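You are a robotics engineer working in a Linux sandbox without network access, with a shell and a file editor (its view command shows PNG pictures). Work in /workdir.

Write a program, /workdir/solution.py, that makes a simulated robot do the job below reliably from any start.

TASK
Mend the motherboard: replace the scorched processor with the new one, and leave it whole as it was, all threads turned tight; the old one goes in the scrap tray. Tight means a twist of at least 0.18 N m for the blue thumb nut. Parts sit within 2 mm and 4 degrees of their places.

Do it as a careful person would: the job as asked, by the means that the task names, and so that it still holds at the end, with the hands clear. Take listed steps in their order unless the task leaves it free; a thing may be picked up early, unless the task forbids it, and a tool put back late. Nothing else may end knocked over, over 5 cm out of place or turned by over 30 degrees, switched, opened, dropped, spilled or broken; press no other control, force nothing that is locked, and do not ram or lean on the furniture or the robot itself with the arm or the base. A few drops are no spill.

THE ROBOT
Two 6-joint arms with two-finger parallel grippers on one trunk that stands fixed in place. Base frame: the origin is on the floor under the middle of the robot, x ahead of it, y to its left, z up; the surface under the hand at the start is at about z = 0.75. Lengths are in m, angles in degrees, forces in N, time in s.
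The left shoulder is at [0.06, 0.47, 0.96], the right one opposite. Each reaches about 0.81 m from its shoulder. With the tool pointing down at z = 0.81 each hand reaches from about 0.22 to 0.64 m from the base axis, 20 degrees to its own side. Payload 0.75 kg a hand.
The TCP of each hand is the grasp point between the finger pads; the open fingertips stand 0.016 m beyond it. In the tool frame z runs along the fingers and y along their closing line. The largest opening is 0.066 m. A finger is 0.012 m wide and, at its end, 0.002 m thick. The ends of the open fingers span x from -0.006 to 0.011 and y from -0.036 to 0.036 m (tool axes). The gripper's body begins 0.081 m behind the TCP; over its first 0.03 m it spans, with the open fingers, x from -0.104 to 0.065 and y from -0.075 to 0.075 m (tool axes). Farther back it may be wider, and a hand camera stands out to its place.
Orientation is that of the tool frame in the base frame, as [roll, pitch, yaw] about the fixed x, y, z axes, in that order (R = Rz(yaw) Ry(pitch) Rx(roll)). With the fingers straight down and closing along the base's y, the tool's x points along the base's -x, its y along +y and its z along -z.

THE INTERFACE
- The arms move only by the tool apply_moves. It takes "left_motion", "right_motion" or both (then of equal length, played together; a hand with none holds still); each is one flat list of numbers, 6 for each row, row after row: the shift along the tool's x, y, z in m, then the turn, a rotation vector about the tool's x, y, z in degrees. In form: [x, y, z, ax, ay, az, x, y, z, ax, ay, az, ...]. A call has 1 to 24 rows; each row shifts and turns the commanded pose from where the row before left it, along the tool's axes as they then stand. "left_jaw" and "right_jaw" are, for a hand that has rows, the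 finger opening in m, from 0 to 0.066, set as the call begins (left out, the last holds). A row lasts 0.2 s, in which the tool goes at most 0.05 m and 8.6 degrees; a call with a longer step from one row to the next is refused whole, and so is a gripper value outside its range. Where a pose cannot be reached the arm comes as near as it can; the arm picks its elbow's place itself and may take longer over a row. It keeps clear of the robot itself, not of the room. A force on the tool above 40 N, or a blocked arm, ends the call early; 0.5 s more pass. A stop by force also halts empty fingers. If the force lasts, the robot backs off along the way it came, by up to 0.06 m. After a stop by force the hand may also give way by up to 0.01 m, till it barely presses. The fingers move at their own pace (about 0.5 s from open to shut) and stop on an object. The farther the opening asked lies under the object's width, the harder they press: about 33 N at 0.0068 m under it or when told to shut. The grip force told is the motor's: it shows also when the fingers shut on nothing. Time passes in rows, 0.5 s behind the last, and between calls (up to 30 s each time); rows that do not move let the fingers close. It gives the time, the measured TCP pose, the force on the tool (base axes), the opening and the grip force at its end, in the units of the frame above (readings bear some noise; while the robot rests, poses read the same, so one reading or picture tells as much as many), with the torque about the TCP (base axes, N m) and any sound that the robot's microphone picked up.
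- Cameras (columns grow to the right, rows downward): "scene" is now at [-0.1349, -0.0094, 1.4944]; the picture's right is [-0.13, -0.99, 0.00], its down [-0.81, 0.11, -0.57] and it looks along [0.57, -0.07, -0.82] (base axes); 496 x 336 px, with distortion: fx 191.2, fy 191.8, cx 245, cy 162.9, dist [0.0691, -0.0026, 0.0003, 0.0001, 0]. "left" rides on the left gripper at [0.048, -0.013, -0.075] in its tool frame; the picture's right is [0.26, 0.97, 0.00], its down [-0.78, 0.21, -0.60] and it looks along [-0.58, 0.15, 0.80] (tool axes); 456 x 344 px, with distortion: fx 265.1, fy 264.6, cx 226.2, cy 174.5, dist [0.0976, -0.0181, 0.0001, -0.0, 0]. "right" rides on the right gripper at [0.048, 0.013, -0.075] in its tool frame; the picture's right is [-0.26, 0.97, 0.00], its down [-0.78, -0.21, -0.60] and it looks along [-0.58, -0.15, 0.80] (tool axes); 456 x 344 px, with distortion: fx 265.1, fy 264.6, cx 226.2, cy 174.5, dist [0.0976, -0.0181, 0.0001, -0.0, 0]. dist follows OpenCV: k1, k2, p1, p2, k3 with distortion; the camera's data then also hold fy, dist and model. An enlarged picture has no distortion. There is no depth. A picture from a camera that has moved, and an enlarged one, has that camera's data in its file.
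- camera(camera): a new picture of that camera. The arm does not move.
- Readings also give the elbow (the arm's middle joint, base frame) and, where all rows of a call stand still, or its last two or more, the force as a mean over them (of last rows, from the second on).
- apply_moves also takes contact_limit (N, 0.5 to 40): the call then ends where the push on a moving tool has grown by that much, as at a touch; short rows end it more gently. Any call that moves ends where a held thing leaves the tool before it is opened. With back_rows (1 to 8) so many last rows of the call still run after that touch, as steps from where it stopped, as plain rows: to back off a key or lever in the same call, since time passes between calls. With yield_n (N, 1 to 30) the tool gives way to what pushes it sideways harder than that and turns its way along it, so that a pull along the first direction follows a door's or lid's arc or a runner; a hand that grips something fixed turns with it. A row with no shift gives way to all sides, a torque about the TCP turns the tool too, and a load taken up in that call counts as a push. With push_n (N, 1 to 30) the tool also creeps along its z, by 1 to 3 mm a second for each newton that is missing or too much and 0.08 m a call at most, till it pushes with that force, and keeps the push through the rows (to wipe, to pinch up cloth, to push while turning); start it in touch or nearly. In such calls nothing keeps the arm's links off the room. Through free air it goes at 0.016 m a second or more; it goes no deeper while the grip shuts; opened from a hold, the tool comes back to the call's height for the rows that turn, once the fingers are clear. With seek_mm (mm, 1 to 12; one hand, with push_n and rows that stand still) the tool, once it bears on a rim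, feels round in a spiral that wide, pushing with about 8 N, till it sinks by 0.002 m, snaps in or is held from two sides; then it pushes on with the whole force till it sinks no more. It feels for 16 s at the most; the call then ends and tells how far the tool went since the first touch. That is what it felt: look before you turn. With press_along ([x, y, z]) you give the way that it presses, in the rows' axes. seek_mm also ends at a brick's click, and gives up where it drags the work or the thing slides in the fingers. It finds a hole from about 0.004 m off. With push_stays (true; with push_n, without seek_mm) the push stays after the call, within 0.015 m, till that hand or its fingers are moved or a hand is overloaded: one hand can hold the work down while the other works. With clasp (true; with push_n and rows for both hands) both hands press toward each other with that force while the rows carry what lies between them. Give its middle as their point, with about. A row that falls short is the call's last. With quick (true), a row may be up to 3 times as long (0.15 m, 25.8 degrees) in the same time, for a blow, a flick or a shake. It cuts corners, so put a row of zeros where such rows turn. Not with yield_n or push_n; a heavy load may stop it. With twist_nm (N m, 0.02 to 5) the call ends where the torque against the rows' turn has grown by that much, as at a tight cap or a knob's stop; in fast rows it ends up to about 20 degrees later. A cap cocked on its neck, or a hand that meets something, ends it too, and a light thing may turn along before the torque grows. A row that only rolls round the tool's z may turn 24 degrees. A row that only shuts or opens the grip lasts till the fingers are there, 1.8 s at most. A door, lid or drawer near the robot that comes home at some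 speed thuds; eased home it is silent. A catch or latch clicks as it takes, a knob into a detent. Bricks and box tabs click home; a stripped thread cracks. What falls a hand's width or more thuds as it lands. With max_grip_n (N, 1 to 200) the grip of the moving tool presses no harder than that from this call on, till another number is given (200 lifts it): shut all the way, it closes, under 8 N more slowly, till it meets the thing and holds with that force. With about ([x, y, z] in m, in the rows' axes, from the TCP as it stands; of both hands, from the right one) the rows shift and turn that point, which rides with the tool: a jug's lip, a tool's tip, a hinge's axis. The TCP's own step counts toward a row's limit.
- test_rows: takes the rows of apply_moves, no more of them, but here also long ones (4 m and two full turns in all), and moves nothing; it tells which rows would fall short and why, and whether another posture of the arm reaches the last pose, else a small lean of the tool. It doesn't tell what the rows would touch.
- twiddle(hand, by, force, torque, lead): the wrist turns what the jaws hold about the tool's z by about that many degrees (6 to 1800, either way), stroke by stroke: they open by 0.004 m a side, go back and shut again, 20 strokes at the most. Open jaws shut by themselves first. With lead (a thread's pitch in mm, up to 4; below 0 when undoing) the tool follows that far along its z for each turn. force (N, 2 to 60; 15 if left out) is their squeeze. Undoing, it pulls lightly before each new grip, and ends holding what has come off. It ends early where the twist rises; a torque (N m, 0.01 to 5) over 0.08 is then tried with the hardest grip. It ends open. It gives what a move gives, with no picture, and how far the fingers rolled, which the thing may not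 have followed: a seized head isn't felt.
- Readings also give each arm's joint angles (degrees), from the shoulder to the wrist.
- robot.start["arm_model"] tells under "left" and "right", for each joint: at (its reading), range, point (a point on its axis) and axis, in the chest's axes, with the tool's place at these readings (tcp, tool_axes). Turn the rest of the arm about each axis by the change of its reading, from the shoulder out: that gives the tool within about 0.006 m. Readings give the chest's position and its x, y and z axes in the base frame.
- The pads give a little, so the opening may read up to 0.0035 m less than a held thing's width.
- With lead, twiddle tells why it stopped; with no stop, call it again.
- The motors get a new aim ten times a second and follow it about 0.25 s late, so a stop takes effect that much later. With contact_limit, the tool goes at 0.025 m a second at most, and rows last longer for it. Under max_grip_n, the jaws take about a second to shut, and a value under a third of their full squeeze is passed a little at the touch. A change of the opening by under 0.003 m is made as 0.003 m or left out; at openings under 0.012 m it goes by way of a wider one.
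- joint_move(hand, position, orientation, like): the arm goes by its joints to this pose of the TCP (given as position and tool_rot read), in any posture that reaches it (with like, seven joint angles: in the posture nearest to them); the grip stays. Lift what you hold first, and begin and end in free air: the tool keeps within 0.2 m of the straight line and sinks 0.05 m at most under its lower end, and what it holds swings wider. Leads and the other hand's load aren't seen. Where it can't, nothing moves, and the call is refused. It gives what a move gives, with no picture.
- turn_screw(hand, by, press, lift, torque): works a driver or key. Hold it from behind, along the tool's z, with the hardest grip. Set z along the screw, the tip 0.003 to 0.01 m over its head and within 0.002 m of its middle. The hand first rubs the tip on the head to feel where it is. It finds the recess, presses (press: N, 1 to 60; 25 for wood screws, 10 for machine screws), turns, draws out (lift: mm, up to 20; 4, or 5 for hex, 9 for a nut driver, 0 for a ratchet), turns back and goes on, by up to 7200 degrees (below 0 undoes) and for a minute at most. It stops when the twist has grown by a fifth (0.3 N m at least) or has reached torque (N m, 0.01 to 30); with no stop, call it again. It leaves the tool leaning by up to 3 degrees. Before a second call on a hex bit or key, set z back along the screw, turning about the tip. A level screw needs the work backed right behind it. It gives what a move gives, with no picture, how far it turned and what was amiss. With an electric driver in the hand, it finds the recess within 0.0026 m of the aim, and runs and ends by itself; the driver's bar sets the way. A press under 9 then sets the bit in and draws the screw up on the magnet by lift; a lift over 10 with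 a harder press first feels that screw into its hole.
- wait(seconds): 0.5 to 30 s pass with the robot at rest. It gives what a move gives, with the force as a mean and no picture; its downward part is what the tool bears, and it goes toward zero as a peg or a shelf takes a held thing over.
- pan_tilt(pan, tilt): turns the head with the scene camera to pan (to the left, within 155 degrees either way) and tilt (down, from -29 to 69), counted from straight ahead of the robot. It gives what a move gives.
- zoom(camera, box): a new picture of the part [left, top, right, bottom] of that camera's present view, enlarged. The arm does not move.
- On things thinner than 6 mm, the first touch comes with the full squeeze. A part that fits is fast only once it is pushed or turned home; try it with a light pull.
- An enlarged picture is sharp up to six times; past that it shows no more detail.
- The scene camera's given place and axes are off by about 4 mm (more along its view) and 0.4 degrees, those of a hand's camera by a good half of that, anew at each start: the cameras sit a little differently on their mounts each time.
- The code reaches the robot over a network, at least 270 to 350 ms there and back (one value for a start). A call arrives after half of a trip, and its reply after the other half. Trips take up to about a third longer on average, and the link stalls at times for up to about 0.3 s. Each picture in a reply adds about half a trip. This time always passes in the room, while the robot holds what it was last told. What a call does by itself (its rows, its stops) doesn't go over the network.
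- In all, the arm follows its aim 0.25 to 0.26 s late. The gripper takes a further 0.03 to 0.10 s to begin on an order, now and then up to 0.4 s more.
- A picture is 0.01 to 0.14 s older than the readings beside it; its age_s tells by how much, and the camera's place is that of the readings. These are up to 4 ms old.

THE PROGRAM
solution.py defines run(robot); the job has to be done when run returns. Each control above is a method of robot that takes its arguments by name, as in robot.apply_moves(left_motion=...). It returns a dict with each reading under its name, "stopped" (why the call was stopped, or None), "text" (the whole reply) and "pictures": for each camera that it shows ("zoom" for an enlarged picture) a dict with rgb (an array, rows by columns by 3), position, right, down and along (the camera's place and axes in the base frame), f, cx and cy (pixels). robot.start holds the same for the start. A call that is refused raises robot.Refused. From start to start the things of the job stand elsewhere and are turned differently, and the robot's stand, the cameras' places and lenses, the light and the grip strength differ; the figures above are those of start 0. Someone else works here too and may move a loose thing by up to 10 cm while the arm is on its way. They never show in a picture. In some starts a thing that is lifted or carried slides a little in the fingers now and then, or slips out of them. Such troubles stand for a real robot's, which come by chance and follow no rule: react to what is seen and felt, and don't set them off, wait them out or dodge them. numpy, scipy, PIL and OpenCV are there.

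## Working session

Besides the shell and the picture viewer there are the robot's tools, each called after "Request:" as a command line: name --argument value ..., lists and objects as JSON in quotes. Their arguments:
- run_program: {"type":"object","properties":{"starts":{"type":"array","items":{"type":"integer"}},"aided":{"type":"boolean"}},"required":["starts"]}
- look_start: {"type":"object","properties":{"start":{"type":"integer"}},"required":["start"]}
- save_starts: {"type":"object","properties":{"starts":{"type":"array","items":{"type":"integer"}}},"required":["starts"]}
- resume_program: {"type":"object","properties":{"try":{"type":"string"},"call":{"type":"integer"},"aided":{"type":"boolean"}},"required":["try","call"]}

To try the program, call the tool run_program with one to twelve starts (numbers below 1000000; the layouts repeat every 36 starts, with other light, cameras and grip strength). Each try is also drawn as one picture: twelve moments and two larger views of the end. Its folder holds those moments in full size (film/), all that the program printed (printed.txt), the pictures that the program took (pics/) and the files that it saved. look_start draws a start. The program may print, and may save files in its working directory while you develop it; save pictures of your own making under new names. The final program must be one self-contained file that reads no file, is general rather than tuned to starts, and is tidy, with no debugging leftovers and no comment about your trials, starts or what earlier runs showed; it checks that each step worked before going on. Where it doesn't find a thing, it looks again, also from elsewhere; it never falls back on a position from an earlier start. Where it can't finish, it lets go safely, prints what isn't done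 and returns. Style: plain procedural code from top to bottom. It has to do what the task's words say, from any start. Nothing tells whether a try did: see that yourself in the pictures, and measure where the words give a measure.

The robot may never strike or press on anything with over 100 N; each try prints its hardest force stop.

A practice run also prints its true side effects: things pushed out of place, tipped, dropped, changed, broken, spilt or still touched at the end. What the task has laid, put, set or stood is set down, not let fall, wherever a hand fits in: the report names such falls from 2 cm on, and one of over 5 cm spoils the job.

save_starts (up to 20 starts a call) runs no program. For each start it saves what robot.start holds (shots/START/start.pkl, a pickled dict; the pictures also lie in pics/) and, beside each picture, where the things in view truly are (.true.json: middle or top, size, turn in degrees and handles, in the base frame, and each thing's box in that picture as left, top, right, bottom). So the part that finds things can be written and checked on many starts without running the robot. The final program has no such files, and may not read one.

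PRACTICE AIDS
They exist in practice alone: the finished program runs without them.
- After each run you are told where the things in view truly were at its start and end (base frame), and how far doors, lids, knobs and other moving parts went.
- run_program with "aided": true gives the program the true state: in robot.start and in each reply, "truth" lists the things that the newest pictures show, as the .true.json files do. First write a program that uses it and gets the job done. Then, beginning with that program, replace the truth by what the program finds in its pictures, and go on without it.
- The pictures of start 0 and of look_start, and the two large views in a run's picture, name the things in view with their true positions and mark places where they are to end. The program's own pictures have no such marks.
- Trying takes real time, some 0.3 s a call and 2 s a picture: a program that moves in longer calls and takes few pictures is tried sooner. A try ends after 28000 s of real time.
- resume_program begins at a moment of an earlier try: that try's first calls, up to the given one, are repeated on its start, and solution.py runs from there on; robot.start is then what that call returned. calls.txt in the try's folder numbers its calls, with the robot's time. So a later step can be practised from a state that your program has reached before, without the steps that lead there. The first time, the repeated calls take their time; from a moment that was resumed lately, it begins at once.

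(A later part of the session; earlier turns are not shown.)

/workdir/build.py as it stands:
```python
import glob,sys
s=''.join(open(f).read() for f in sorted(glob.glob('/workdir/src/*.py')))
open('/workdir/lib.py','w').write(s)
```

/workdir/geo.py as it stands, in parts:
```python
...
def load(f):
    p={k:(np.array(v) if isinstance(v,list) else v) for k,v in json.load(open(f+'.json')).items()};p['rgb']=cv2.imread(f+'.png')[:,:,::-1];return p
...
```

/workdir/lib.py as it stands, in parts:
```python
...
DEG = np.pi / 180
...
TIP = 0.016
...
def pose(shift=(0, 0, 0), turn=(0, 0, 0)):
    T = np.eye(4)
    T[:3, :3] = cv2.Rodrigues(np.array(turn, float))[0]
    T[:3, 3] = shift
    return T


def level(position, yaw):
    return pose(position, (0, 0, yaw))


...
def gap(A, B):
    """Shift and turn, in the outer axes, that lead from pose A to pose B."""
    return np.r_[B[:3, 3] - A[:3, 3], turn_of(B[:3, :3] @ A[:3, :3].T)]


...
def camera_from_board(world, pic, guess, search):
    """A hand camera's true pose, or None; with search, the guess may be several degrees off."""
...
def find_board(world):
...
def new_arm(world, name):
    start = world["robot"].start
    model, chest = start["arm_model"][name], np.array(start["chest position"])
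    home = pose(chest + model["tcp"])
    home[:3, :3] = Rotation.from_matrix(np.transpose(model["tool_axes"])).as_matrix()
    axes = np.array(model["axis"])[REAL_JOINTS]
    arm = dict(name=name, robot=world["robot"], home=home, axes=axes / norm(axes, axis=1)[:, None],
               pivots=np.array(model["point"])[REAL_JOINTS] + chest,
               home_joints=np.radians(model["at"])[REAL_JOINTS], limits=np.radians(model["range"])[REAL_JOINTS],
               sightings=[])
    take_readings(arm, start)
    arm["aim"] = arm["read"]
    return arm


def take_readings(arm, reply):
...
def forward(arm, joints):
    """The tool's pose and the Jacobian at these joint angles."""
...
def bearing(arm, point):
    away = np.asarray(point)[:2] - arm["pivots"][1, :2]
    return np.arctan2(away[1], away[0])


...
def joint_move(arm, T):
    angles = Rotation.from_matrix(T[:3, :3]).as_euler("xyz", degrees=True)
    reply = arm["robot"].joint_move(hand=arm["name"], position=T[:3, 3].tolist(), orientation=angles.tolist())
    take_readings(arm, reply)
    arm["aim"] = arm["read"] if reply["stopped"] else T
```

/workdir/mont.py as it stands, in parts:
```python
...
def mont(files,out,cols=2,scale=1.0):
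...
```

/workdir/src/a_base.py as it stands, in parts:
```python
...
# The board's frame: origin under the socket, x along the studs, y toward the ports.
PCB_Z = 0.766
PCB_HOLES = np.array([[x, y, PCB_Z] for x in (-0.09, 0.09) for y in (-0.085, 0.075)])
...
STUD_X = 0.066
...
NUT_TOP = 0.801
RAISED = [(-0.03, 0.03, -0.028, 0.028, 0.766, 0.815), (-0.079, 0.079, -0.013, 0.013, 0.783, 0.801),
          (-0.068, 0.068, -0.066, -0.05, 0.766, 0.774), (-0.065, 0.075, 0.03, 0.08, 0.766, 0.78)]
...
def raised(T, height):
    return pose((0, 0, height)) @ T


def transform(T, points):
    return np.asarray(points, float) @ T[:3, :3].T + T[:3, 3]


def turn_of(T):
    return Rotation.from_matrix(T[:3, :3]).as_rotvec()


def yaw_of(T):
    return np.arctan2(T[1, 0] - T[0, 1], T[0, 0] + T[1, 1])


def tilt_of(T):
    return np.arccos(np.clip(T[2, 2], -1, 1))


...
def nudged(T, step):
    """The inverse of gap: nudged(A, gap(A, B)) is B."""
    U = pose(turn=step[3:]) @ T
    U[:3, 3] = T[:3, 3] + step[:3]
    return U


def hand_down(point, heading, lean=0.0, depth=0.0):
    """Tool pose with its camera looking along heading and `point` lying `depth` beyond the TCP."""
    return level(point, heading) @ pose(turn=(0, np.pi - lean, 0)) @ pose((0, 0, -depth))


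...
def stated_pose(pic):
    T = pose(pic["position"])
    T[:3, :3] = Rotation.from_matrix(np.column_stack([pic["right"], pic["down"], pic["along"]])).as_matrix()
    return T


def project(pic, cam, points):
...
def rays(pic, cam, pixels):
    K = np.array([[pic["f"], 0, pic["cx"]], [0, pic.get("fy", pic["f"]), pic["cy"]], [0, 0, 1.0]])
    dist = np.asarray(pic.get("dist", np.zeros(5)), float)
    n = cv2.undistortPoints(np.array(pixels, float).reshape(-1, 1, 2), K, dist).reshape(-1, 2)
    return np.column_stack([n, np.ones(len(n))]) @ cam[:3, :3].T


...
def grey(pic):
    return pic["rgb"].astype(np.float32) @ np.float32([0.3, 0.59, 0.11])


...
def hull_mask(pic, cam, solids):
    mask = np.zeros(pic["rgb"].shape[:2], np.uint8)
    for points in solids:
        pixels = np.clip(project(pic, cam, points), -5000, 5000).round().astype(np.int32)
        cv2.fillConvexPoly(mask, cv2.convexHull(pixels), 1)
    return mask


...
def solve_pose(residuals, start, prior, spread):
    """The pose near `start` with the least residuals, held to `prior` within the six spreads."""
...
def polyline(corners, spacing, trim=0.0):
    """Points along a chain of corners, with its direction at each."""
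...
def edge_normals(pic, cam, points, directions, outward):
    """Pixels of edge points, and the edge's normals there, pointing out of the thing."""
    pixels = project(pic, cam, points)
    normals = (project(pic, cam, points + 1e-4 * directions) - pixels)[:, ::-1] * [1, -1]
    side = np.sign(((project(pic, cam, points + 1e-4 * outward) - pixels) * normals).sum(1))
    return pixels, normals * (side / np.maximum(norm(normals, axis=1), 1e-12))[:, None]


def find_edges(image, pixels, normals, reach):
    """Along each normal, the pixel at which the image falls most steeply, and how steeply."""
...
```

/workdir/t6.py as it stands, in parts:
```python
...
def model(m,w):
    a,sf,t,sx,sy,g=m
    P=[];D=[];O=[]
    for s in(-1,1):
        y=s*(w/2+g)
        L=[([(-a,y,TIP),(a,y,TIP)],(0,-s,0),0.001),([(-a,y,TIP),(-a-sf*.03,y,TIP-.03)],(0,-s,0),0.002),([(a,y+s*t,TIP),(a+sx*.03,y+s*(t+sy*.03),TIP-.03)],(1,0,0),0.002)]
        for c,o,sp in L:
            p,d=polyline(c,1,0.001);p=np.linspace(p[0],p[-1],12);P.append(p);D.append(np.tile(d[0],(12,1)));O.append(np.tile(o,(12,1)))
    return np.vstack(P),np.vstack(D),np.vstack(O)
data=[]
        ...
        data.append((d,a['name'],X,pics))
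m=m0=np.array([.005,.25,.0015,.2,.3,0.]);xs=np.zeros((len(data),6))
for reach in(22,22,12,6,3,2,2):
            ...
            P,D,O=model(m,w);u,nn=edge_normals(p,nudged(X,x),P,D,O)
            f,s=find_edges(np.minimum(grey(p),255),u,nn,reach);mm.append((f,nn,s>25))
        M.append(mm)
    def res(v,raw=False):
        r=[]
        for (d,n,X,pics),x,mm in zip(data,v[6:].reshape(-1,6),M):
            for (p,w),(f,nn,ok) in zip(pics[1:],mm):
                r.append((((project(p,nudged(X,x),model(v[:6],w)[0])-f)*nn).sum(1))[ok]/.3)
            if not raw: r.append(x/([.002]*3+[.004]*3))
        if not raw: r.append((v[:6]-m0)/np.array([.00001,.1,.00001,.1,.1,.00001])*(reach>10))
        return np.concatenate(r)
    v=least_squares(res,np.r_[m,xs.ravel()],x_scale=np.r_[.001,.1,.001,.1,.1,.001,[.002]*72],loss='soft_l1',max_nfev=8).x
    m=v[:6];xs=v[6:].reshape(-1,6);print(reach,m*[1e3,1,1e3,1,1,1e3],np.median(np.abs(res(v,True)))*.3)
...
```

View /workdir/pics/m1.png

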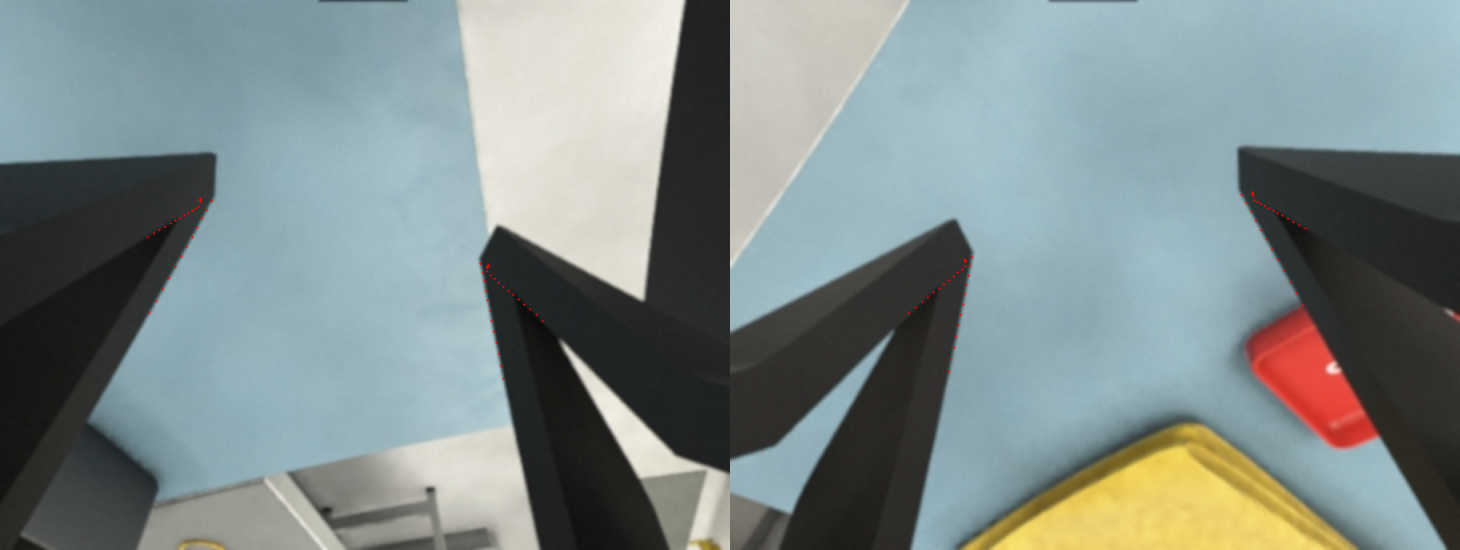

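```bash
cd /workdir; cat > t7.py <<'E'
exec(open('t6.py').read().split('m=m0=')[0])
d,n,X,pics=data[0];p=pics[2][0]
for y,uv in((-.033,[(134,96),(134,123),(9,338),(0,143)]),(.033,[(312,141),(300,162),(337,340),(456,244)])):
    r=rays(p,X,uv);print((X[:3,3]+r*((y-X[1,3])/r[:,1])[:,None])*1e3)
n1=np.cross(*rays(p,X,[(134,96),(0,102)]));n2=np.cross(*rays(p,X,[(312,141),(456,216)]))
v=np.cross(n1*[1,-1,1],n2);print(v/-v[2])
E
python3 t7.py
```

```text
[[  9.28 -33.     8.09]
 [ -1.3  -33.     9.92]
 [ -6.55 -33.   -55.86]
 [ 25.13 -33.   -48.73]]
[[  5.61  33.    15.58]
 [ -5.03  33.    16.23]
 [-17.4   33.   -45.37]
 [ 21.43  33.   -45.99]]
[ 0.21  0.44 -1.  ]
```

```bash
cd /workdir; sed -i 's/np.minimum(grey(p),255)/-grey(p)/; s/\[.005,.25,.0015,.2,.3,0.\]/[.005,.2,.0015,.21,.44,0.]/' t6.py; python3 t6.py
```

```text
22 [5.84 0.1  1.96 0.21 0.43 0.56] 0.7099047149164153
22 [5.21 0.15 1.81 0.21 0.41 0.33] 0.34882171152780095
12 [5.06 0.16 1.31 0.2  0.43 0.2 ] 0.2142005763010978
6 [5.17 0.14 0.83 0.24 0.32 0.45] 0.16005584452453225
3 [5.15 0.14 0.96 0.24 0.32 0.42] 0.14397269481210856
2 [5.15 0.14 0.97 0.24 0.32 0.42] 0.14130006493101935
2 [5.15 0.14 0.96 0.24 0.32 0.42] 0.14101939176804618
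[0.00515360205320265, 0.13811711345955333, 0.0009608225074018163, 0.2367481237312573, 0.3238448412696326, 0.0004213931535373376]
[[-0.97  3.17 -0.22  1.02  0.18  0.23]
 [-2.41 -3.62 -1.96 -1.18 -0.05 -0.47]
 [-5.36  3.61  0.64  1.01 -0.23  0.37]
 [-0.49 -2.72 -4.38 -0.87 -0.08 -0.32]
 [-2.66  1.32  0.06  1.1   0.04  0.5 ]
 [-2.52 -1.85 -0.46 -1.44 -0.08 -0.39]
 [-2.06  1.87 -0.67  1.24  0.    0.27]
 [ 0.16 -2.34 -7.01 -1.29 -0.38 -0.52]
 [-1.18  2.41 -0.73  1.19 -0.21  0.27]
 [-0.84 -3.42 -3.1  -1.36 -0.1  -0.38]
 [ 0.84  0.9  -3.66  1.57 -0.01  0.75]
 [-2.26 -1.97 -2.02 -1.71  0.   -0.4 ]]
[-1.64 -0.22 -1.96 -1.04 -1.33 -0.14]
```

```bash
cd /workdir; python3 - <<'E'
s=open('t6.py').read()
s=s.replace("a,sf,t,sx,sy,g=m","a,sf,t,sx,sy,g,fy=m").replace("(-a-sf*.03,y,TIP-.03)","(-a-sf*.03,y+s*fy*.03,TIP-.03)").replace(".44,0.]",".44,0.,0]").replace("v[:6]","v[:7]").replace("v[6:]","v[7:]").replace(".1,.1,.00001])",".1,.1,.00001,.1])").replace(".1,.1,.001,[",".1,.1,.001,.1,[")
s+='''
for side in(0,1):
  R=[]
  for (d,n,X,pics),x,mm in list(zip(data,xs,M))[side::2]:
    R.append([((project(p,nudged(X,x),model(m,w)[0])-f)*nn).sum(1) for (p,w),(f,nn,ok) in zip(pics[1:],mm)])
  print(np.median(R,0).reshape(-1,12)[:,::2])
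'''
open('t6.py','w').write(s)
E
python3 t6.py
```

```text
Traceback (most recent call last):
  File "/workdir/t6.py", line 40, in <module>
    m=v[:7];xs=v[7:].reshape(-1,6);print(reach,m*[1e3,1,1e3,1,1,1e3],np.median(np.abs(res(v,True)))*.3)
                                               ~^~~~~~~~~~~~~~~~~~~~
ValueError: operands could not be broadcast together with shapes (7,) (6,) 
```

```bash
cd /workdir; sed -i 's/1,1,1e3\]/1,1,1e3,1]/' t6.py; python3 t6.py | tail -40
```

```text
2 [ 4.85  0.35  2.29  0.2   0.42 -0.07  0.1 ] 0.07329929464743724
2 [ 4.85  0.35  2.29  0.2   0.42 -0.07  0.1 ] 0.07336681086246007
[0.00485242952428575, 0.35133402113841805, 0.0022866776120267374, 0.20461411794357454, 0.4220414190042964, -7.197877257820507e-05, 0.09572618195041407]
[[-1.66  1.07  1.7  -0.09  0.17 -0.16]
 [-3.2  -1.58 -0.14 -0.1   0.01 -0.1 ]
 [-6.27  1.89  2.35  0.06 -0.09  0.08]
 [-1.11 -0.34 -2.36  0.35 -0.15  0.11]
 [-3.41 -1.01  2.06 -0.15  0.04  0.08]
 [-3.22  0.44  1.48 -0.21 -0.1   0.03]
 [-2.95 -0.7   1.29 -0.11  0.08 -0.2 ]
 [-0.66  0.64 -5.    0.15 -0.35  0.06]
 [-1.93  0.08  1.18 -0.03 -0.2  -0.16]
 [-1.54 -1.07 -1.17 -0.15 -0.11  0.06]
 [ 0.09 -2.36 -1.44 -0.02 -0.07  0.09]
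 [-3.24  1.03 -0.08 -0.19  0.11  0.2 ]]
[-2.42 -0.16 -0.01 -0.7  -0.94  0.13]
[[-0.08 -0.02  0.05  0.02  0.11  0.08]
 [-0.07  0.03  0.01  0.05  0.06  0.13]
 [ 0.    0.08 -0.03 -0.02 -0.02 -0.07]
 [-0.06 -0.01  0.03 -0.05 -0.01 -0.05]
 [ 0.04  0.01  0.09  0.04  0.16  0.05]
 [ 0.13  0.07  0.09  0.07  0.02  0.01]
 [-0.1  -0.12 -0.07 -0.01  0.05  0.08]
 [-0.06  0.01 -0.05 -0.08 -0.09 -0.17]
 [-0.14 -0.05 -0.06 -0.09  0.12 -0.01]
 [-0.02 -0.02 -0.02 -0.03 -0.01 -0.05]
 [ 0.06  0.07  0.05  0.01  0.05  0.01]
 [ 0.04  0.    0.01 -0.02  0.02  0.05]]
[[-0.01 -0.07  0.01 -0.   -0.05 -0.02]
 [ 0.03  0.02 -0.02 -0.02 -0.14  0.07]
 [ 0.07  0.07  0.04  0.07  0.02  0.04]
 [-0.17 -0.16 -0.02 -0.07  0.04  0.04]
 [-0.08 -0.08 -0.11  0.02  0.    0.  ]
 [ 0.04  0.17 -0.    0.01 -0.02  0.01]
 [ 0.03  0.05  0.    0.02  0.03  0.02]
 [ 0.04 -0.02 -0.03 -0.04 -0.03 -0.05]
 [-0.02 -0.03 -0.08 -0.03 -0.05 -0.05]
 [-0.03  0.02  0.04  0.02  0.03  0.26]
 [-0.01 -0.03  0.01 -0.06 -0.1  -0.03]
 [-0.09 -0.09 -0.08 -0.03 -0.07  0.1 ]]
```

```bash
cd /workdir; cat > t5.py <<'E'
from lib import *
import pickle
np.set_printoptions(precision=1,suppress=True,linewidth=200)
ALL=pickle.load(open('obs.pkl','rb'));XF=pickle.load(open('Xf.pkl','rb'))
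for d,a,obs in ALL:
    X=pose((.0025,0,0))@XF[d,a['name']]
    if d[-2:] in('19','22','t7') and a['name']=='right' or d[-2:]=='t4':
        print(d,a['name'])
        for o in obs:
            g=gap(o[0],o[3]@inv(X));R=level((0,0,0),-bearing(a,o[0][:3,3]))[:3,:3]
            print('  ',o[4]%15,(o[1]/DEG).round().astype(int),R@g[:3]*1e3,R@g[3:]/DEG)
E
python3 t5.py
```

```text
runs/008_start19 right
   0 [58 38 59  0 84  0] [ 3.   3.3 -2.5] [-2.   1.6  0.4]
   1 [58 49 52  0 81  0] [ 3.   2.5 -3.2] [-2.   1.7  0.5]
   2 [ 58  49  51   0  82 -68] [ 4.4  0.7 -3.2] [-1.6  2.   0.6]
   3 [  58   49   51    0   82 -143] [ 5.6  0.4 -3.9] [-1.2  2.   0.4]
   4 [58 49 51  0 81 68] [ 3.7  3.7 -3.7] [-2.1  1.7  0.5]
   5 [ 58  49  51   0  81 143] [ 5.   1.9 -3. ] [-1.2  1.3  0.5]
   6 [58 46 61  0 59  0] [  4.7  -4.8 -16.8] [5.5 0.8 0.5]
   7 [ 52  46  58  17  74 -85] [ 3.7  2.1 -5.2] [-1.6  1.9  1.2]
   8 [ 58  22 103   0  57   0] [ 2.   4.5 -2.6] [-1.6  1.8  1.1]
   9 [ 41  28  89   0  64 -56] [-0.5  2.6 -2.7] [-1.7  1.7  1.1]
   10 [72 32 84  0 65 54] [ 6.5  3.1 -3.9] [-1.8  1.8  0.9]
   11 [ 32  36  72   0  74 -82] [ 0.1  1.8 -4.6] [-1.3  1.9  1.1]
runs/008_start22 right
   0 [54 38 59  0 84  0] [-2.   6.2 -1.8] [-1.  -3.4  0.4]
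   1 [54 48 52  0 81  0] [-1.7  5.3 -2.4] [-0.8 -3.4  0.6]
   2 [ 54  49  51   0  81 -69] [-0.4  3.2 -2.9] [-0.3 -2.8  0.6]
   3 [  54   49   51    0   82 -143] [ 0.9  3.5 -2.6] [-0.4 -2.9  0.5]
   4 [54 49 51  0 81 68] [-0.6  6.9 -2.4] [-1.2 -3.4  0.5]
   5 [ 54  49  51   0  81 143] [ 0.5  5.2 -2. ] [-0.5 -3.3  0.5]
   6 [53 46 61  0 59  0] [-2.2  6.5  0.9] [-1.4 -3.4  0.4]
   7 [ 48  46  59  17  74 -85] [ 0.4 -2.5 -7.7] [ 2.  -1.3 -0.7]
   8 [ 53  21 103   0  57   0] [-3.1  6.3 -1.9] [-0.7 -3.3  0.8]
   9 [ 36  28  89   0  64 -57] [-3.6 -0.9 -2.1] [-0.6 -3.1  0.9]
   10 [68 32 84  0 65 55] [ 1.3 10.6 -2.6] [-0.8 -3.4  0.7]
   11 [ 28  36  72   0  74 -83] [-2.3 -5.6 -1.3] [-0.8 -2.7  0.8]
runs/008_start4 left
   0 [45 27 78  0 76  0] [ 2.2  3.8 -1.6] [ 3.8 -0.   0.1]
   1 [45 37 73  0 72  0] [ 2.9  3.2 -1.1] [ 3.8  0.6 -0.3]
   2 [45 37 73  0 71 69] [ 3.5  1.  -2.8] [ 4.2 -0.1 -0.2]
   3 [ 45  37  73   0  71 143] [ 4.1  2.8 -2.1] [ 3.7 -0.5 -0. ]
   4 [ 45  37  73   0  71 -68] [ 2.3  4.7 -3.2] [ 3.4 -0.2 -0.1]
   5 [  45   37   73    0   71 -143] [ 5.3  3.3 -2.8] [ 4.   0.2 -0.4]
   6 [45 36 79  0 50  0] [ 2.4 -0.3 -1.6] [ 3.6  0.5 -0.4]
   8 [ 45  14 115   0  53   0] [ 0.3  2.8 -2.5] [ 3.1 -0.1 -1.4]
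   9 [ 28  19 103   0  59 -63] [ 0.5  5.3 -1.5] [ 3.5 -0.2 -1. ]
   10 [59 23 98  0 59 63] [ 3.3  0.9 -3.2] [ 3.7 -0.1 -0.9]
runs/008_start4 right
   0 [58 38 59  0 84  0] [-1.1 -0.7 -1.6] [ 1.8 -0.5 -2.9]
   1 [58 49 52  0 81  0] [-0.6 -1.1 -2.1] [ 1.8 -0.4 -3. ]
   2 [ 58  49  51   0  81 -69] [ 0.4 -2.7 -1.3] [ 1.8  0.2 -3.1]
   3 [  58   49   51    0   81 -143] [ 2.1 -2.2 -0.6] [ 1.3  0.2 -3. ]
   4 [58 49 51  0 81 68] [ 0.3 -0.2 -2.5] [ 1.6 -0.6 -3. ]
   5 [ 58  49  51   0  81 143] [ 1.   0.1 -3.9] [ 0.9 -0.8 -2.7]
   6 [58 46 61  0 59  0] [-0.4 -2.2 -2.3] [ 2.3 -0.4 -3.2]
   7 [ 52  46  58  17  74 -84] [ 1.5 -4.1  0.6] [ 2.   0.7 -3.2]
   8 [ 58  22 103   0  58  -1] [-1.5 -1.5 -1.6] [ 1.5 -0.2 -4. ]
   9 [ 41  28  89   0  64 -46] [ 1.1 -3.9 -0.6] [ 1.7 -0.1 -3.7]
   10 [72 32 84  0 65 43] [-2.2  0.3 -2.8] [ 1.6 -0.3 -3.6]
   11 [ 32  36  72   0  74 -71] [ 3.3 -6.1  1.4] [ 1.8  0.1 -3.4]
runs/008_start7 right
   0 [55 38 58  0 85  0] [ 1.3 -2.1 -1.7] [-0.6 -0.  -0.3]
   1 [55 49 51  0 82  0] [ 1.6 -2.5 -2.6] [-0.4  0.  -0.3]
   2 [ 55  49  51   0  81 -68] [ 3.1 -4.2 -2.9] [ 0.   0.5 -0.2]
   3 [  55   49   51    0   81 -143] [ 4.  -4.1 -3. ] [-0.2  0.3 -0.3]
   4 [55 49 51  0 81 68] [ 2.7 -1.5 -2.7] [-0.5  0.  -0.4]
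   5 [ 55  49  51   0  81 143] [ 4.1 -3.6 -2.8] [ 0.3  0.  -0.5]
   6 [55 46 61  0 58  0] [ 1.9 -2.2 -3.2] [-0.6  0.1 -0.3]
   7 [ 49  46  59  18  74 -85] [ 2.3 -4.1 -2.7] [-0.5  0.4 -0.2]
   8 [ 55  22 103   0  58   0] [ 0.2 -2.4 -2.1] [-0.4  0.1 -0.2]
   9 [ 38  28  89   0  64 -59] [ 2.6 -4.7 -2.3] [-0.4  0.3 -0.1]
   10 [69 32 84  0 65 58] [ 1.2 -1.  -3. ] [-0.5 -0.  -0.2]
   11 [ 29  36  71   0  74 -85] [-0.6 -7.8 -0. ] [-0.4 -0.7 -1.1]
```

```bash
cd /workdir; sed -i 's/^PCB_Z = 0.766/PCB_Z = 0.7686/; s/0\.766, 0\./PCB_Z, 0./g' src/a_base.py; cat >> src/c_arm.py <<'E'


def misreading(arm, point):
    """What has to be added to a reading near this point to give the true tool pose."""
    error, where = arm["error"]
    swing = level((0, 0, 0), bearing(arm, point) - where)
    return np.r_[error[:3], swing[:3, :3] @ error[3:]]


def tool(arm):
    return nudged(arm["read"], misreading(arm, arm["read"][:3, 3]))


def as_read(arm, T):
    return nudged(T, -misreading(arm, T[:3, 3]))


def send(arm, aims, jaw=None, **options):
    """Command the poses in turn; returns why the arm stopped early, or None."""
    name = arm["name"]
    for first in range(0, len(aims), 24):
        rows = []
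        for aim in aims[first:first + 24]:
            step = inv(arm["aim"]) @ aim
            rows += [*step[:3, 3], *turn_of(step) / DEG]
            arm["aim"] = aim
        if jaw is not None:
            options[name + "_jaw"] = float(jaw)
        take_readings(arm, arm["robot"].apply_moves(**{name + "_motion": [float(x) for x in rows]}, **options))
        if arm["reply"]["stopped"]:
            arm["aim"] = arm["read"]
            return arm["reply"]["stopped"]
    return None


def line_to(start, end, stride=0.03, swing=8 * DEG):
    way = gap(start, end)
    count = int(max(norm(way[:3]) / stride, norm(way[3:]) / swing)) + 1
    return [nudged(start, way * (k + 1) / count) for k in range(count)]


def set_jaw(arm, opening, rows=3, **options):
    return send(arm, [arm["aim"]] * rows, jaw=opening, **options)


def steer(arm, target, rounds=6, sideways=0.0004, stride=0.006):
    """Bring the tool to a near target against the joints' friction; the wrist makes the finest shifts."""
    for _ in range(rounds):
        miss = gap(tool(arm), target)
        rough = np.abs(miss) > [0.0015, 0.0015, 0.0012, 0.7 * DEG, 0.7 * DEG, 0.4 * DEG]
        if norm(miss[:2]) < sideways and not rough.any():
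            return
        step = miss * [1, 1, rough[2], 1, 1, 1]
        if not rough[[0, 1, 3, 4]].any():
            wrist = forward(arm, arm["joints"])[1][:, 3:]
            step = wrist @ np.linalg.solve(wrist[[0, 1, 5]], miss[[0, 1, 5]]) + [0, 0, step[2], 0, 0, 0]
        send(arm, line_to(arm["aim"], nudged(arm["aim"], step), stride))
        trace("steer", gap(tool(arm), target))


def finger_edges(opening):
    """Points on the fingers' outlines as the hand camera sees them, their directions and outsides."""
    parts = []
    for s in (-1, 1):
        far, near = (np.array([0.0011 + x, s * opening / 2, TIP]) for x in (-0.00485, 0.00485))
        back = near + [0, s * 0.0023, 0]
        for a, b, out in ((far, near, (0, -s, 0)), (far, far + [-0.0105, s * 0.0029, -0.03], (0, -s, 0)),
                          (back, back + [0.0061, s * 0.0127, -0.03], (1, 0, 0))):
            points, directions = polyline([a, b], norm(b - a) / 12, 0.001)
            parts.append(np.hstack([points, directions, np.tile(out, (len(points), 1))]))
    return np.split(np.vstack(parts), 3, axis=1)


def finger_solids(opening, grow=0.0):
    return [np.array([[x + np.sign(x) * grow, s * (opening / 2 + y), z]
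                      for xs, ys, z in (((-0.004, 0.006), (-grow, 0.0023 + grow), TIP + grow),
                                        ((-0.022, 0.018), (0.004 - grow, 0.027 + grow), TIP - 0.058))
                      for x in xs for y in ys]) for s in (-1, 1)]


def calibrate_camera(arm):
    """Find where the hand camera sits on the gripper from the outlines of the fingers."""
    views = []
    for opening in (0.04, 0.066):
        set_jaw(arm, opening)
        pic = arm["robot"].camera(camera=arm["name"])["pictures"][arm["name"]]
        views.append((pic, finger_edges(arm["opening"])))
    mount = stated = inv(arm["read"]) @ stated_pose(pic)
    for reach in (24, 12, 5, 2):
        matches = []
        for pic, (points, directions, outward) in views:
            pixels, normals = edge_normals(pic, mount, points, directions, outward)
            found, strength = find_edges(-np.log(grey(pic) + 20), pixels, normals, reach)
            good = strength > 0.2
            matches.append((pic, points[good], found[good], normals[good]))

        def misses(T):
            return np.concatenate([((project(p, T, x) - u) * n).sum(1) for p, x, u, n in matches]) / 0.3

        mount = solve_pose(misses, mount, stated, [0.003] * 3 + [0.2 * DEG] * 3)
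    arm["mount"] = mount
    return (np.abs(misses(mount)) < 2).sum() > 115


def look(world, arm, search=False):
    """A hand picture and the camera's pose; tells whether the board was seen well enough to fix it."""
    pic = arm["robot"].camera(camera=arm["name"])["pictures"][arm["name"]]
    cam = camera_from_board(world, pic, tool(arm) @ arm["mount"], search)
    if cam is not None:
        trace("look", gap(tool(arm), cam @ inv(arm["mount"])))
        arm["error"] = gap(arm["read"], cam @ inv(arm["mount"])), bearing(arm, arm["read"][:3, 3])
    view = dict(pic=pic, cam=tool(arm) @ arm["mount"], fixed=cam is not None,
                hidden=hull_mask(pic, arm["mount"], finger_solids(arm["opening"], 0.0006)))
    keep(arm, view)
    return view
E
sed -i 's/sightings=\[\])/error=(np.zeros(6), 0.0))/' src/c_arm.py
cat > src/z_dev.py <<'E'


import pickle, os
np.set_printoptions(precision=2, suppress=True, linewidth=200)
KEPT = []
def fmt(x):
    if isinstance(x, np.ndarray) and x.shape == (6,):
        return "[%.1f %.1f %.1f|%.1f %.1f %.1f]" % (*x[:3] * 1e3, *x[3:] / DEG)
    if isinstance(x, np.ndarray) and x.shape == (4, 4):
        return "<%.1f %.1f %.1f yaw %.1f tilt %.1f>" % (*x[:3, 3] * 1e3, yaw_of(x) / DEG, tilt_of(x) / DEG)
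    if isinstance(x, float):
        return "%.4g" % x
    return str(x)
def trace(*a):
    with open("trace.txt", "a") as f:
        print(*map(fmt, a), file=f)
def keep(arm, view):
    os.makedirs("views", exist_ok=True)
    n = len(KEPT); KEPT.append(0)
    extra = {k: arm.get(k) for k in ("name", "mount", "opening", "read", "joints", "grip")} if arm else {}
    pickle.dump({**view, **extra}, open("views/%03d.pkl" % n, "wb"))
    trace("view", n, arm and arm["reply"]["time_s"], view.get("fixed"))
def save_state(world, name="state.pkl"):
    strip = lambda d: {k: v for k, v in d.items() if k != "robot"}
    w = strip(world); w["arms"] = [strip(a) for a in world["arms"]]
    pickle.dump(w, open(name, "wb"))
def load_state(robot, name):
    w = pickle.load(open(name, "rb")); w["robot"] = robot
    for a in w["arms"]: a["robot"] = robot
    return w
def truth(world, *names):
    r = world["robot"].camera(camera="scene")
    for t in r.get("truth", []):
        if any(n in t["name"] for n in names): trace("   truth", t["name"], t.get("centre"), t.get("yaw"), t.get("tilt"))
def brief(r):
    return " | ".join(l for l in r["text"].split("\n") if not any(k in l for k in ("elbow", "chest", "head pan", "joint angles")))
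E
python3 build.py; cat > solution.py <<'E'
import sys;sys.path.insert(0,'/workdir')
from lib import *
def run(robot):
    world=dict(robot=robot)
    arms=world['arms']=[new_arm(world,n) for n in('left','right')]
    for a,s in zip(arms,(1,-1)):
        joint_move(a,hand_down((0.33,0.4*s,0.95),0));trace(calibrate_camera(a))
        joint_move(a,hand_down((0.25,0.55*s,1.05),0))
    find_board(world)
    B=world['board'];a=arms[0];h=yaw_of(B)+np.pi/2
    P=transform(B,[-STUD_X,0,0.790])
    T=hand_down(P,h,0,TIP)
    joint_move(a,raised(T,0.09));set_jaw(a,0.04);look(world,a,True)
    for z in(0.04,0.018,0.018):
        steer(a,raised(T,z));look(world,a)
    steer(a,T);look(world,a);steer(a,T);look(world,a)
    save_state(world)
    truth(world,'nut')
    for i in range(5):
        r=robot.twiddle(hand='left',by=-720,force=30,lead=-1.0);trace(brief(r));take_readings(a,r)
        look(world,a);trace(inv(B)@tool(a));truth(world,'nut')
        if a['opening']<0.026: break
    a['aim']=a['read']
    send(a,[a['aim']]*2);trace(brief(a['reply']))
    send(a,line_to(a['aim'],raised(a['aim'],.03),.005));trace(brief(a['reply']));look(world,a);truth(world,'nut')
    save_state(world,'end.pkl')
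E
```

```text
(no output)
```

Request:
run_program --starts '[33]' --aided true

```text
start 33: the program ran to its end; ended at 104 s after 62 calls; force stops 0; side effects: sink nut is still touched; picture: runs/009_start33/film.png
truly, at the start (base frame, m): returned motherboard middle [0.399, 0.124, 0.772], turned -108.0 degrees; new processor middle [0.356, 0.32, 0.759], turned -148.0 degrees; heat sink middle [0.404, 0.122, 0.797], turned -108.0 degrees; blue thumb nut middle [0.425, 0.185, 0.794], turned -108.0 degrees; blue thumb nut middle [0.384, 0.06, 0.794], turned -108.0 degrees; scrap tray top [0.443, -0.138, 0.754], turned -106.0 degrees; scrap tray middle [0.443, -0.138, 0.761], turned -106.0 degrees; processor holder middle [0.399, 0.344, 0.76], turned -92.0 degrees; processor change leaflet middle [0.678, 0.062, 0.883], turned -82.0 degrees
truly, at the end (base frame, m): returned motherboard middle [0.396, 0.128, 0.772], turned -105.0 degrees; new processor middle [0.356, 0.32, 0.759], turned -148.0 degrees; heat sink middle [0.4, 0.127, 0.797], turned -105.0 degrees; blue thumb nut middle [0.418, 0.191, 0.794], turned 33.0 degrees; blue thumb nut middle [0.383, 0.064, 0.794], turned -105.0 degrees; scrap tray top [0.443, -0.138, 0.754], turned -106.0 degrees; processor holder middle [0.399, 0.344, 0.76], turned -92.0 degrees; processor change leaflet middle [0.678, 0.062, 0.883], turned -82.0 degrees; scrap tray middle [0.443, -0.138, 0.761], turned -106.0 degrees; folded yellow t-shirt middle [0.577, -0.426, 0.779], turned -89.0 degrees
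```

```bash
cd /workdir; cat $(ls -d runs/*start33 | tail -1)/trace.txt | tr -s ' ' | grep -v "0.384, 0.06"
```

```text
True
True
look [6.7 -1.9 0.9|-0.1 -1.1 2.2]
view 0 23.4 True
steer [-1.8 1.0 -3.4|0.3 0.6 0.0]
steer [-1.0 0.4 -0.3|0.1 0.2 -0.1]
steer [0.0 -0.7 0.8|0.1 0.0 -0.1]
steer [0.2 -0.8 1.1|-0.1 -0.0 -0.1]
steer [0.7 0.7 1.4|0.4 -0.1 -0.1]
steer [1.1 -0.1 2.0|0.0 -0.4 0.1]
look [0.4 0.7 -0.3|-0.0 0.1 -0.0]
view 1 31.6 True
steer [-2.7 1.0 -3.7|0.2 0.1 0.1]
steer [-0.7 -0.7 0.8|0.4 0.1 0.1]
steer [0.1 -0.6 2.1|0.2 0.1 0.2]
steer [0.3 -0.6 2.2|0.2 0.1 -0.2]
steer [1.8 0.2 2.1|0.4 -0.3 -0.4]
steer [2.3 -0.5 2.0|0.3 -0.5 -0.2]
look [-0.2 -0.0 -0.5|0.1 -0.0 -0.0]
view 2 38.9 True
steer [-0.3 -0.9 -0.4|-0.3 -0.1 0.2]
steer [-0.9 -0.8 -1.2|-0.3 0.0 0.2]
steer [-0.4 0.4 -1.3|-0.3 0.0 -0.1]
steer [0.6 1.1 -1.6|-0.0 -0.3 -0.3]
steer [0.3 1.0 -1.6|-0.0 -0.3 -0.1]
steer [-0.8 -0.1 -1.5|-0.5 0.1 0.3]
look [0.3 -0.2 0.1|0.3 -0.2 -0.0]
view 3 45.5 True
steer [-0.8 1.1 -1.7|-0.2 0.5 0.3]
steer [0.0 0.8 0.1|0.0 0.3 0.0]
steer [-0.4 -0.2 0.2|-0.1 0.4 0.0]
steer [-0.4 -0.4 0.4|-0.2 0.4 -0.1]
steer [0.7 -0.0 0.6|0.0 0.1 -0.1]
steer [1.0 -0.5 1.5|-0.1 -0.1 -0.1]
look [0.1 0.1 -0.5|-0.4 0.2 0.0]
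view 4 52.7 True
steer [0.6 -0.8 2.2|0.3 -0.2 -0.1]
steer [0.7 -0.6 2.1|0.3 -0.2 -0.1]
steer [0.5 -0.2 1.4|0.3 -0.3 -0.1]
steer [0.4 -0.1 1.2|0.3 -0.3 0.1]
steer [0.2 -0.1 1.1|0.3 -0.2 0.1]
look [-0.2 0.1 0.4|0.1 0.0 0.1]
view 5 58.4 True
 truth blue thumb nut [0.425, 0.185, 0.794] -108 0
time_s: 98.3 | left_position: [0.4242, 0.1891, 0.806] | left_tool_rot: [178.6, 0.1, -60.6] | left_ft_force: [6.6, -5.9, 2.1] | left_ft_torque: [0.39, 0.21, -0.12] | left_grip_width: 0.0243 | left_grip_force: 33.1 | right_position: [0.2491, -0.5496, 1.0468] | right_tool_rot: [179.8, -0.7, -180.0] | right_ft_force: [1.3, 0.0, 0.4] | right_ft_torque: [0.02, -0.02, 0.03] | right_grip_width: 0.0659 | right_grip_force: 0.1 | fingers rolled: -143.0 | strokes: 5 | stopped: the arm has no room for the strokes
view 6 98.3 False
<-67.3 -5.0 806.1 yaw 115.2 tilt 179.2>
 truth blue thumb nut [0.425, 0.185, 0.794] 32 0
time_s: 100.8 | left_position: [0.4241, 0.1891, 0.806] | left_tool_rot: [178.6, 0.1, -60.5] | left_ft_force: [5.9, -5.2, 1.6] | left_mean force: [6.46, -4.66, 1.77] | left_ft_torque: [0.39, 0.21, -0.04] | left_grip_width: 0.0243 | left_grip_force: 32.7 | right_position: [0.2491, -0.5496, 1.0468] | right_tool_rot: [179.8, -0.7, -180.0] | right_ft_force: [0.7, -0.5, 0.2] | right_mean force: [0.69, -0.24, -0.24] | right_ft_torque: [0.07, -0.02, 0.01] | right_grip_width: 0.0659 | right_grip_force: 0.0 | left joints allow a turn about the tool's z of: [330.0, -20.0]
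time_s: 103.0 | left_position: [0.4174, 0.1945, 0.8074] | left_tool_rot: [177.5, 2.5, -60.2] | left_ft_force: [13.6, -9.9, -29.1] | left_ft_torque: [-0.18, -0.55, 0.0] | left_grip_width: 0.0246 | left_grip_force: 32.9 | right_position: [0.2491, -0.5496, 1.0468] | right_tool_rot: [179.8, -0.7, -180.0] | right_ft_force: [0.5, -0.7, 0.1] | right_ft_torque: [-0.01, 0.01, 0.0] | right_grip_width: 0.0659 | right_grip_force: 0.1 | left joints allow a turn about the tool's z of: [330.0, -20.0]
view 7 103 False
 truth blue thumb nut [0.418, 0.191, 0.794] 33 0
 truth blue thumb nut [0.383, 0.064, 0.794] -105 0
```

```bash
cd /workdir; cat > vw.py <<'E'
import sys,pickle,mont,cv2,numpy as np
d=sys.argv[1];cols=int(sys.argv[2]);sc=float(sys.argv[3]);out=[]
for n in sys.argv[4:]:
    im=np.ascontiguousarray(pickle.load(open(f'runs/{d}/views/{int(n):03d}.pkl','rb'))['pic']['rgb'][:,:,::-1]);cv2.putText(im,n,(3,12),0,0.45,(0,255,0),1);out.append(im)
mont.mont(out,'pics/m1.png',cols,sc)
E
python3 vw.py 009_start33 3 1 3 5 6; tail -12 runs/009_start33/calls.txt; ls runs/009_start33/film
```

```text
51 56.3 s apply_moves
52 57.3 s apply_moves
53 58.4 s apply_moves
54 58.6 s camera
55 59.3 s camera
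56 98.3 s twiddle
57 98.6 s camera
58 99.5 s camera
59 100.8 s apply_moves
60 103.0 s apply_moves
61 103.3 s camera
62 103.9 s camera
00_0s.png
01_5s.png
02_17s.png
03_18s.png
04_30s.png
05_35s.png
06_46s.png
07_52s.png
08_59s.png
09_98s.png
10_104s.png
11_104s.png
```

View /workdir/pics/m1.png

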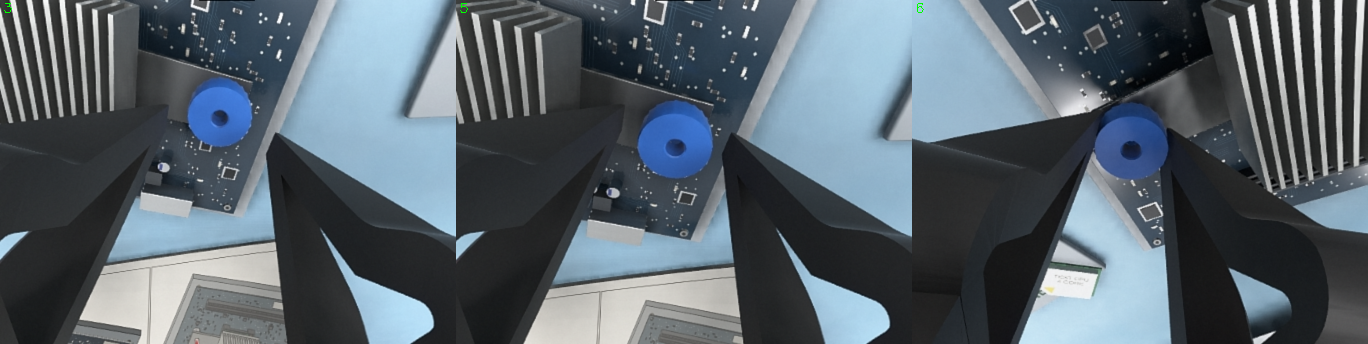

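View /workdir/runs/009_start33/film.png

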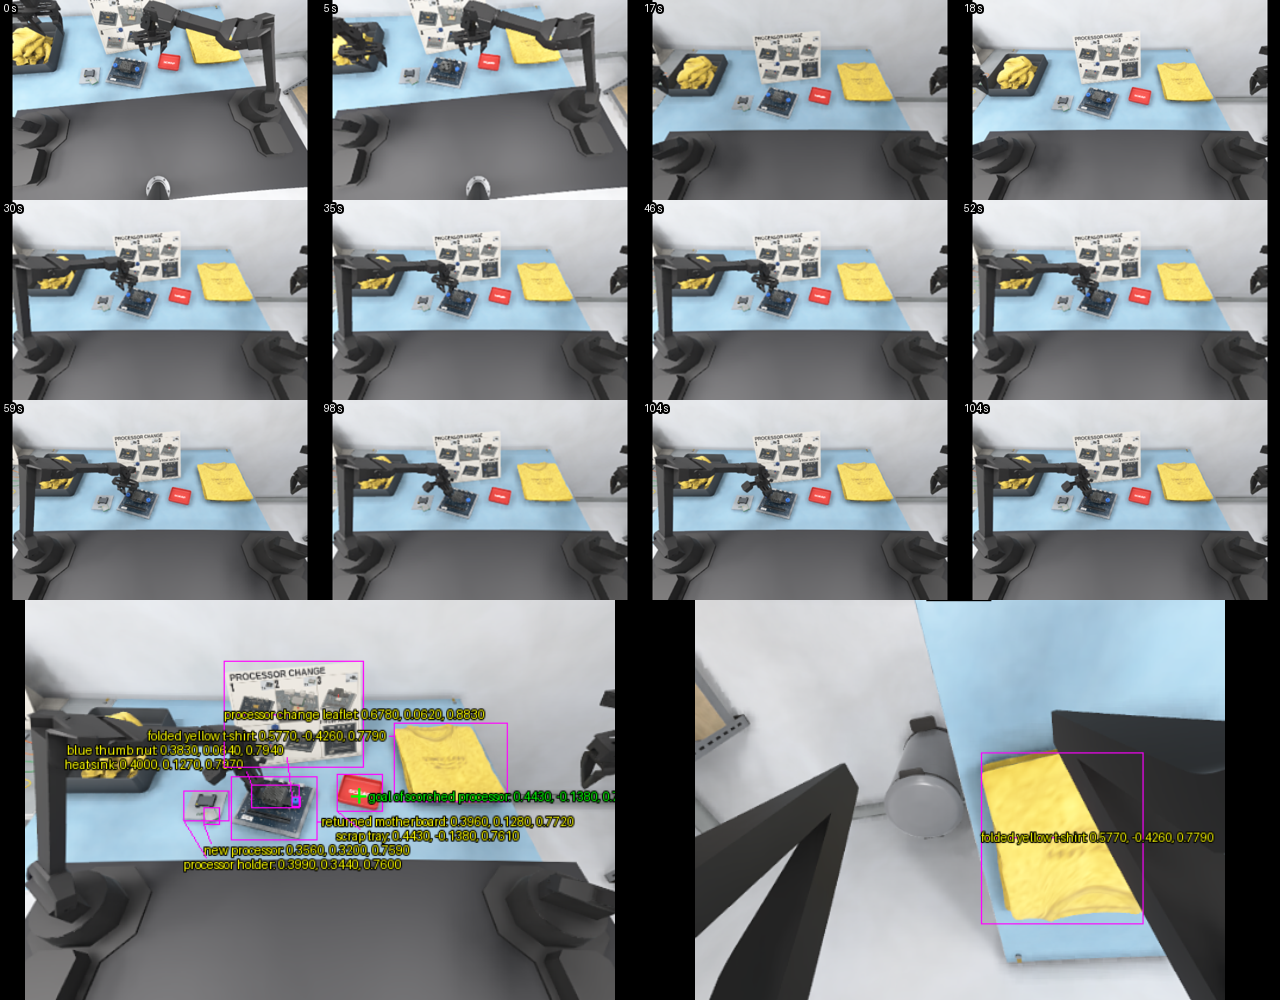

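```bash
cd /workdir; cat > solution.py <<'E'
import sys;sys.path.insert(0,'/workdir')
from lib import *
def run(robot):
    world=dict(robot=robot)
    a=new_arm(world,'left')
    T=hand_down((0.58,0.47,0.95),0)
    b=-1.1;T=hand_down(a['pivots'][1]*[1,1,0]+[.53*np.cos(b),.53*np.sin(b),.83],b)
    robot.joint_move(hand='right',position=[0.25,-0.55,1.05],orientation=[180,0,180])
    joint_move(a,raised(T,.06));send(a,line_to(a['aim'],T,.01))
    R=level((0,0,0),-b)[:3,:3]
    def J(*dq): return forward(a,a['joints'])[1]@np.radians(dq)
    def series(tag,steps,dith=None):
        out=[];r0=a['read'];a0=a['aim']
        for s in steps:
            c=nudged(a['aim'],s)
            send(a,([nudged(c,d) for d in dith] if dith else [])+[c])
            out.append(np.r_[R@gap(a0,c)[:3],R@gap(r0,a['read'])[:3]]*1e3)
        out=np.array(out).T;k=np.abs(out[:3]).max(1).argmax()
        trace(tag)
        for n,o in(('cmd',out[k]),('rad',out[3]),('tan',out[4]),('z  ',out[5])): trace('  ',n,' '.join('%4.1f'%v for v in o))
    series('zero',[np.zeros(6)]*8)
    for j in(3,4):
        e=np.eye(6)[j]*.07
        series('j%d'%j,[J(*e)]*10+[J(*-e)]*12)
    for amp in(0.3,0.6):
      for j in(3,4):
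        e=np.eye(6)[j]*.07
        d=[J(0,0,0,amp*s,amp*s,0) for s in(1,-1,.7,-.7,.4,-.4)]
        series('dith %g j%d'%(amp,j),[J(*e)]*7+[J(*-e)]*7,d)
E
```

```text
(no output)
```

Request:
run_program --starts '[33]' --aided true

```text
start 33: the program ran to its end; ended at 181 s after 111 calls; force stops 0; side effects: none; picture: runs/010_start33/film.png
truly, at the start (base frame, m): returned motherboard middle [0.399, 0.124, 0.772], turned -108.0 degrees; new processor middle [0.356, 0.32, 0.759], turned -148.0 degrees; heat sink middle [0.404, 0.122, 0.797], turned -108.0 degrees; blue thumb nut middle [0.425, 0.185, 0.794], turned -108.0 degrees; blue thumb nut middle [0.384, 0.06, 0.794], turned -108.0 degrees; scrap tray top [0.443, -0.138, 0.754], turned -106.0 degrees; scrap tray middle [0.443, -0.138, 0.761], turned -106.0 degrees; processor holder middle [0.399, 0.344, 0.76], turned -92.0 degrees; processor change leaflet middle [0.678, 0.062, 0.883], turned -82.0 degrees
truly, at the end (base frame, m): returned motherboard middle [0.399, 0.124, 0.772], turned -108.0 degrees; new processor middle [0.356, 0.32, 0.759], turned -148.0 degrees; heat sink middle [0.404, 0.122, 0.797], turned -108.0 degrees; blue thumb nut middle [0.425, 0.185, 0.794], turned -108.0 degrees; blue thumb nut middle [0.384, 0.06, 0.794], turned -108.0 degrees; scrap tray top [0.443, -0.138, 0.754], turned -106.0 degrees; scrap tray middle [0.443, -0.138, 0.761], turned -106.0 degrees; processor holder middle [0.399, 0.344, 0.76], turned -92.0 degrees; processor change leaflet middle [0.678, 0.062, 0.883], turned -82.0 degrees; folded yellow t-shirt middle [0.577, -0.426, 0.779], turned -89.0 degrees
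```

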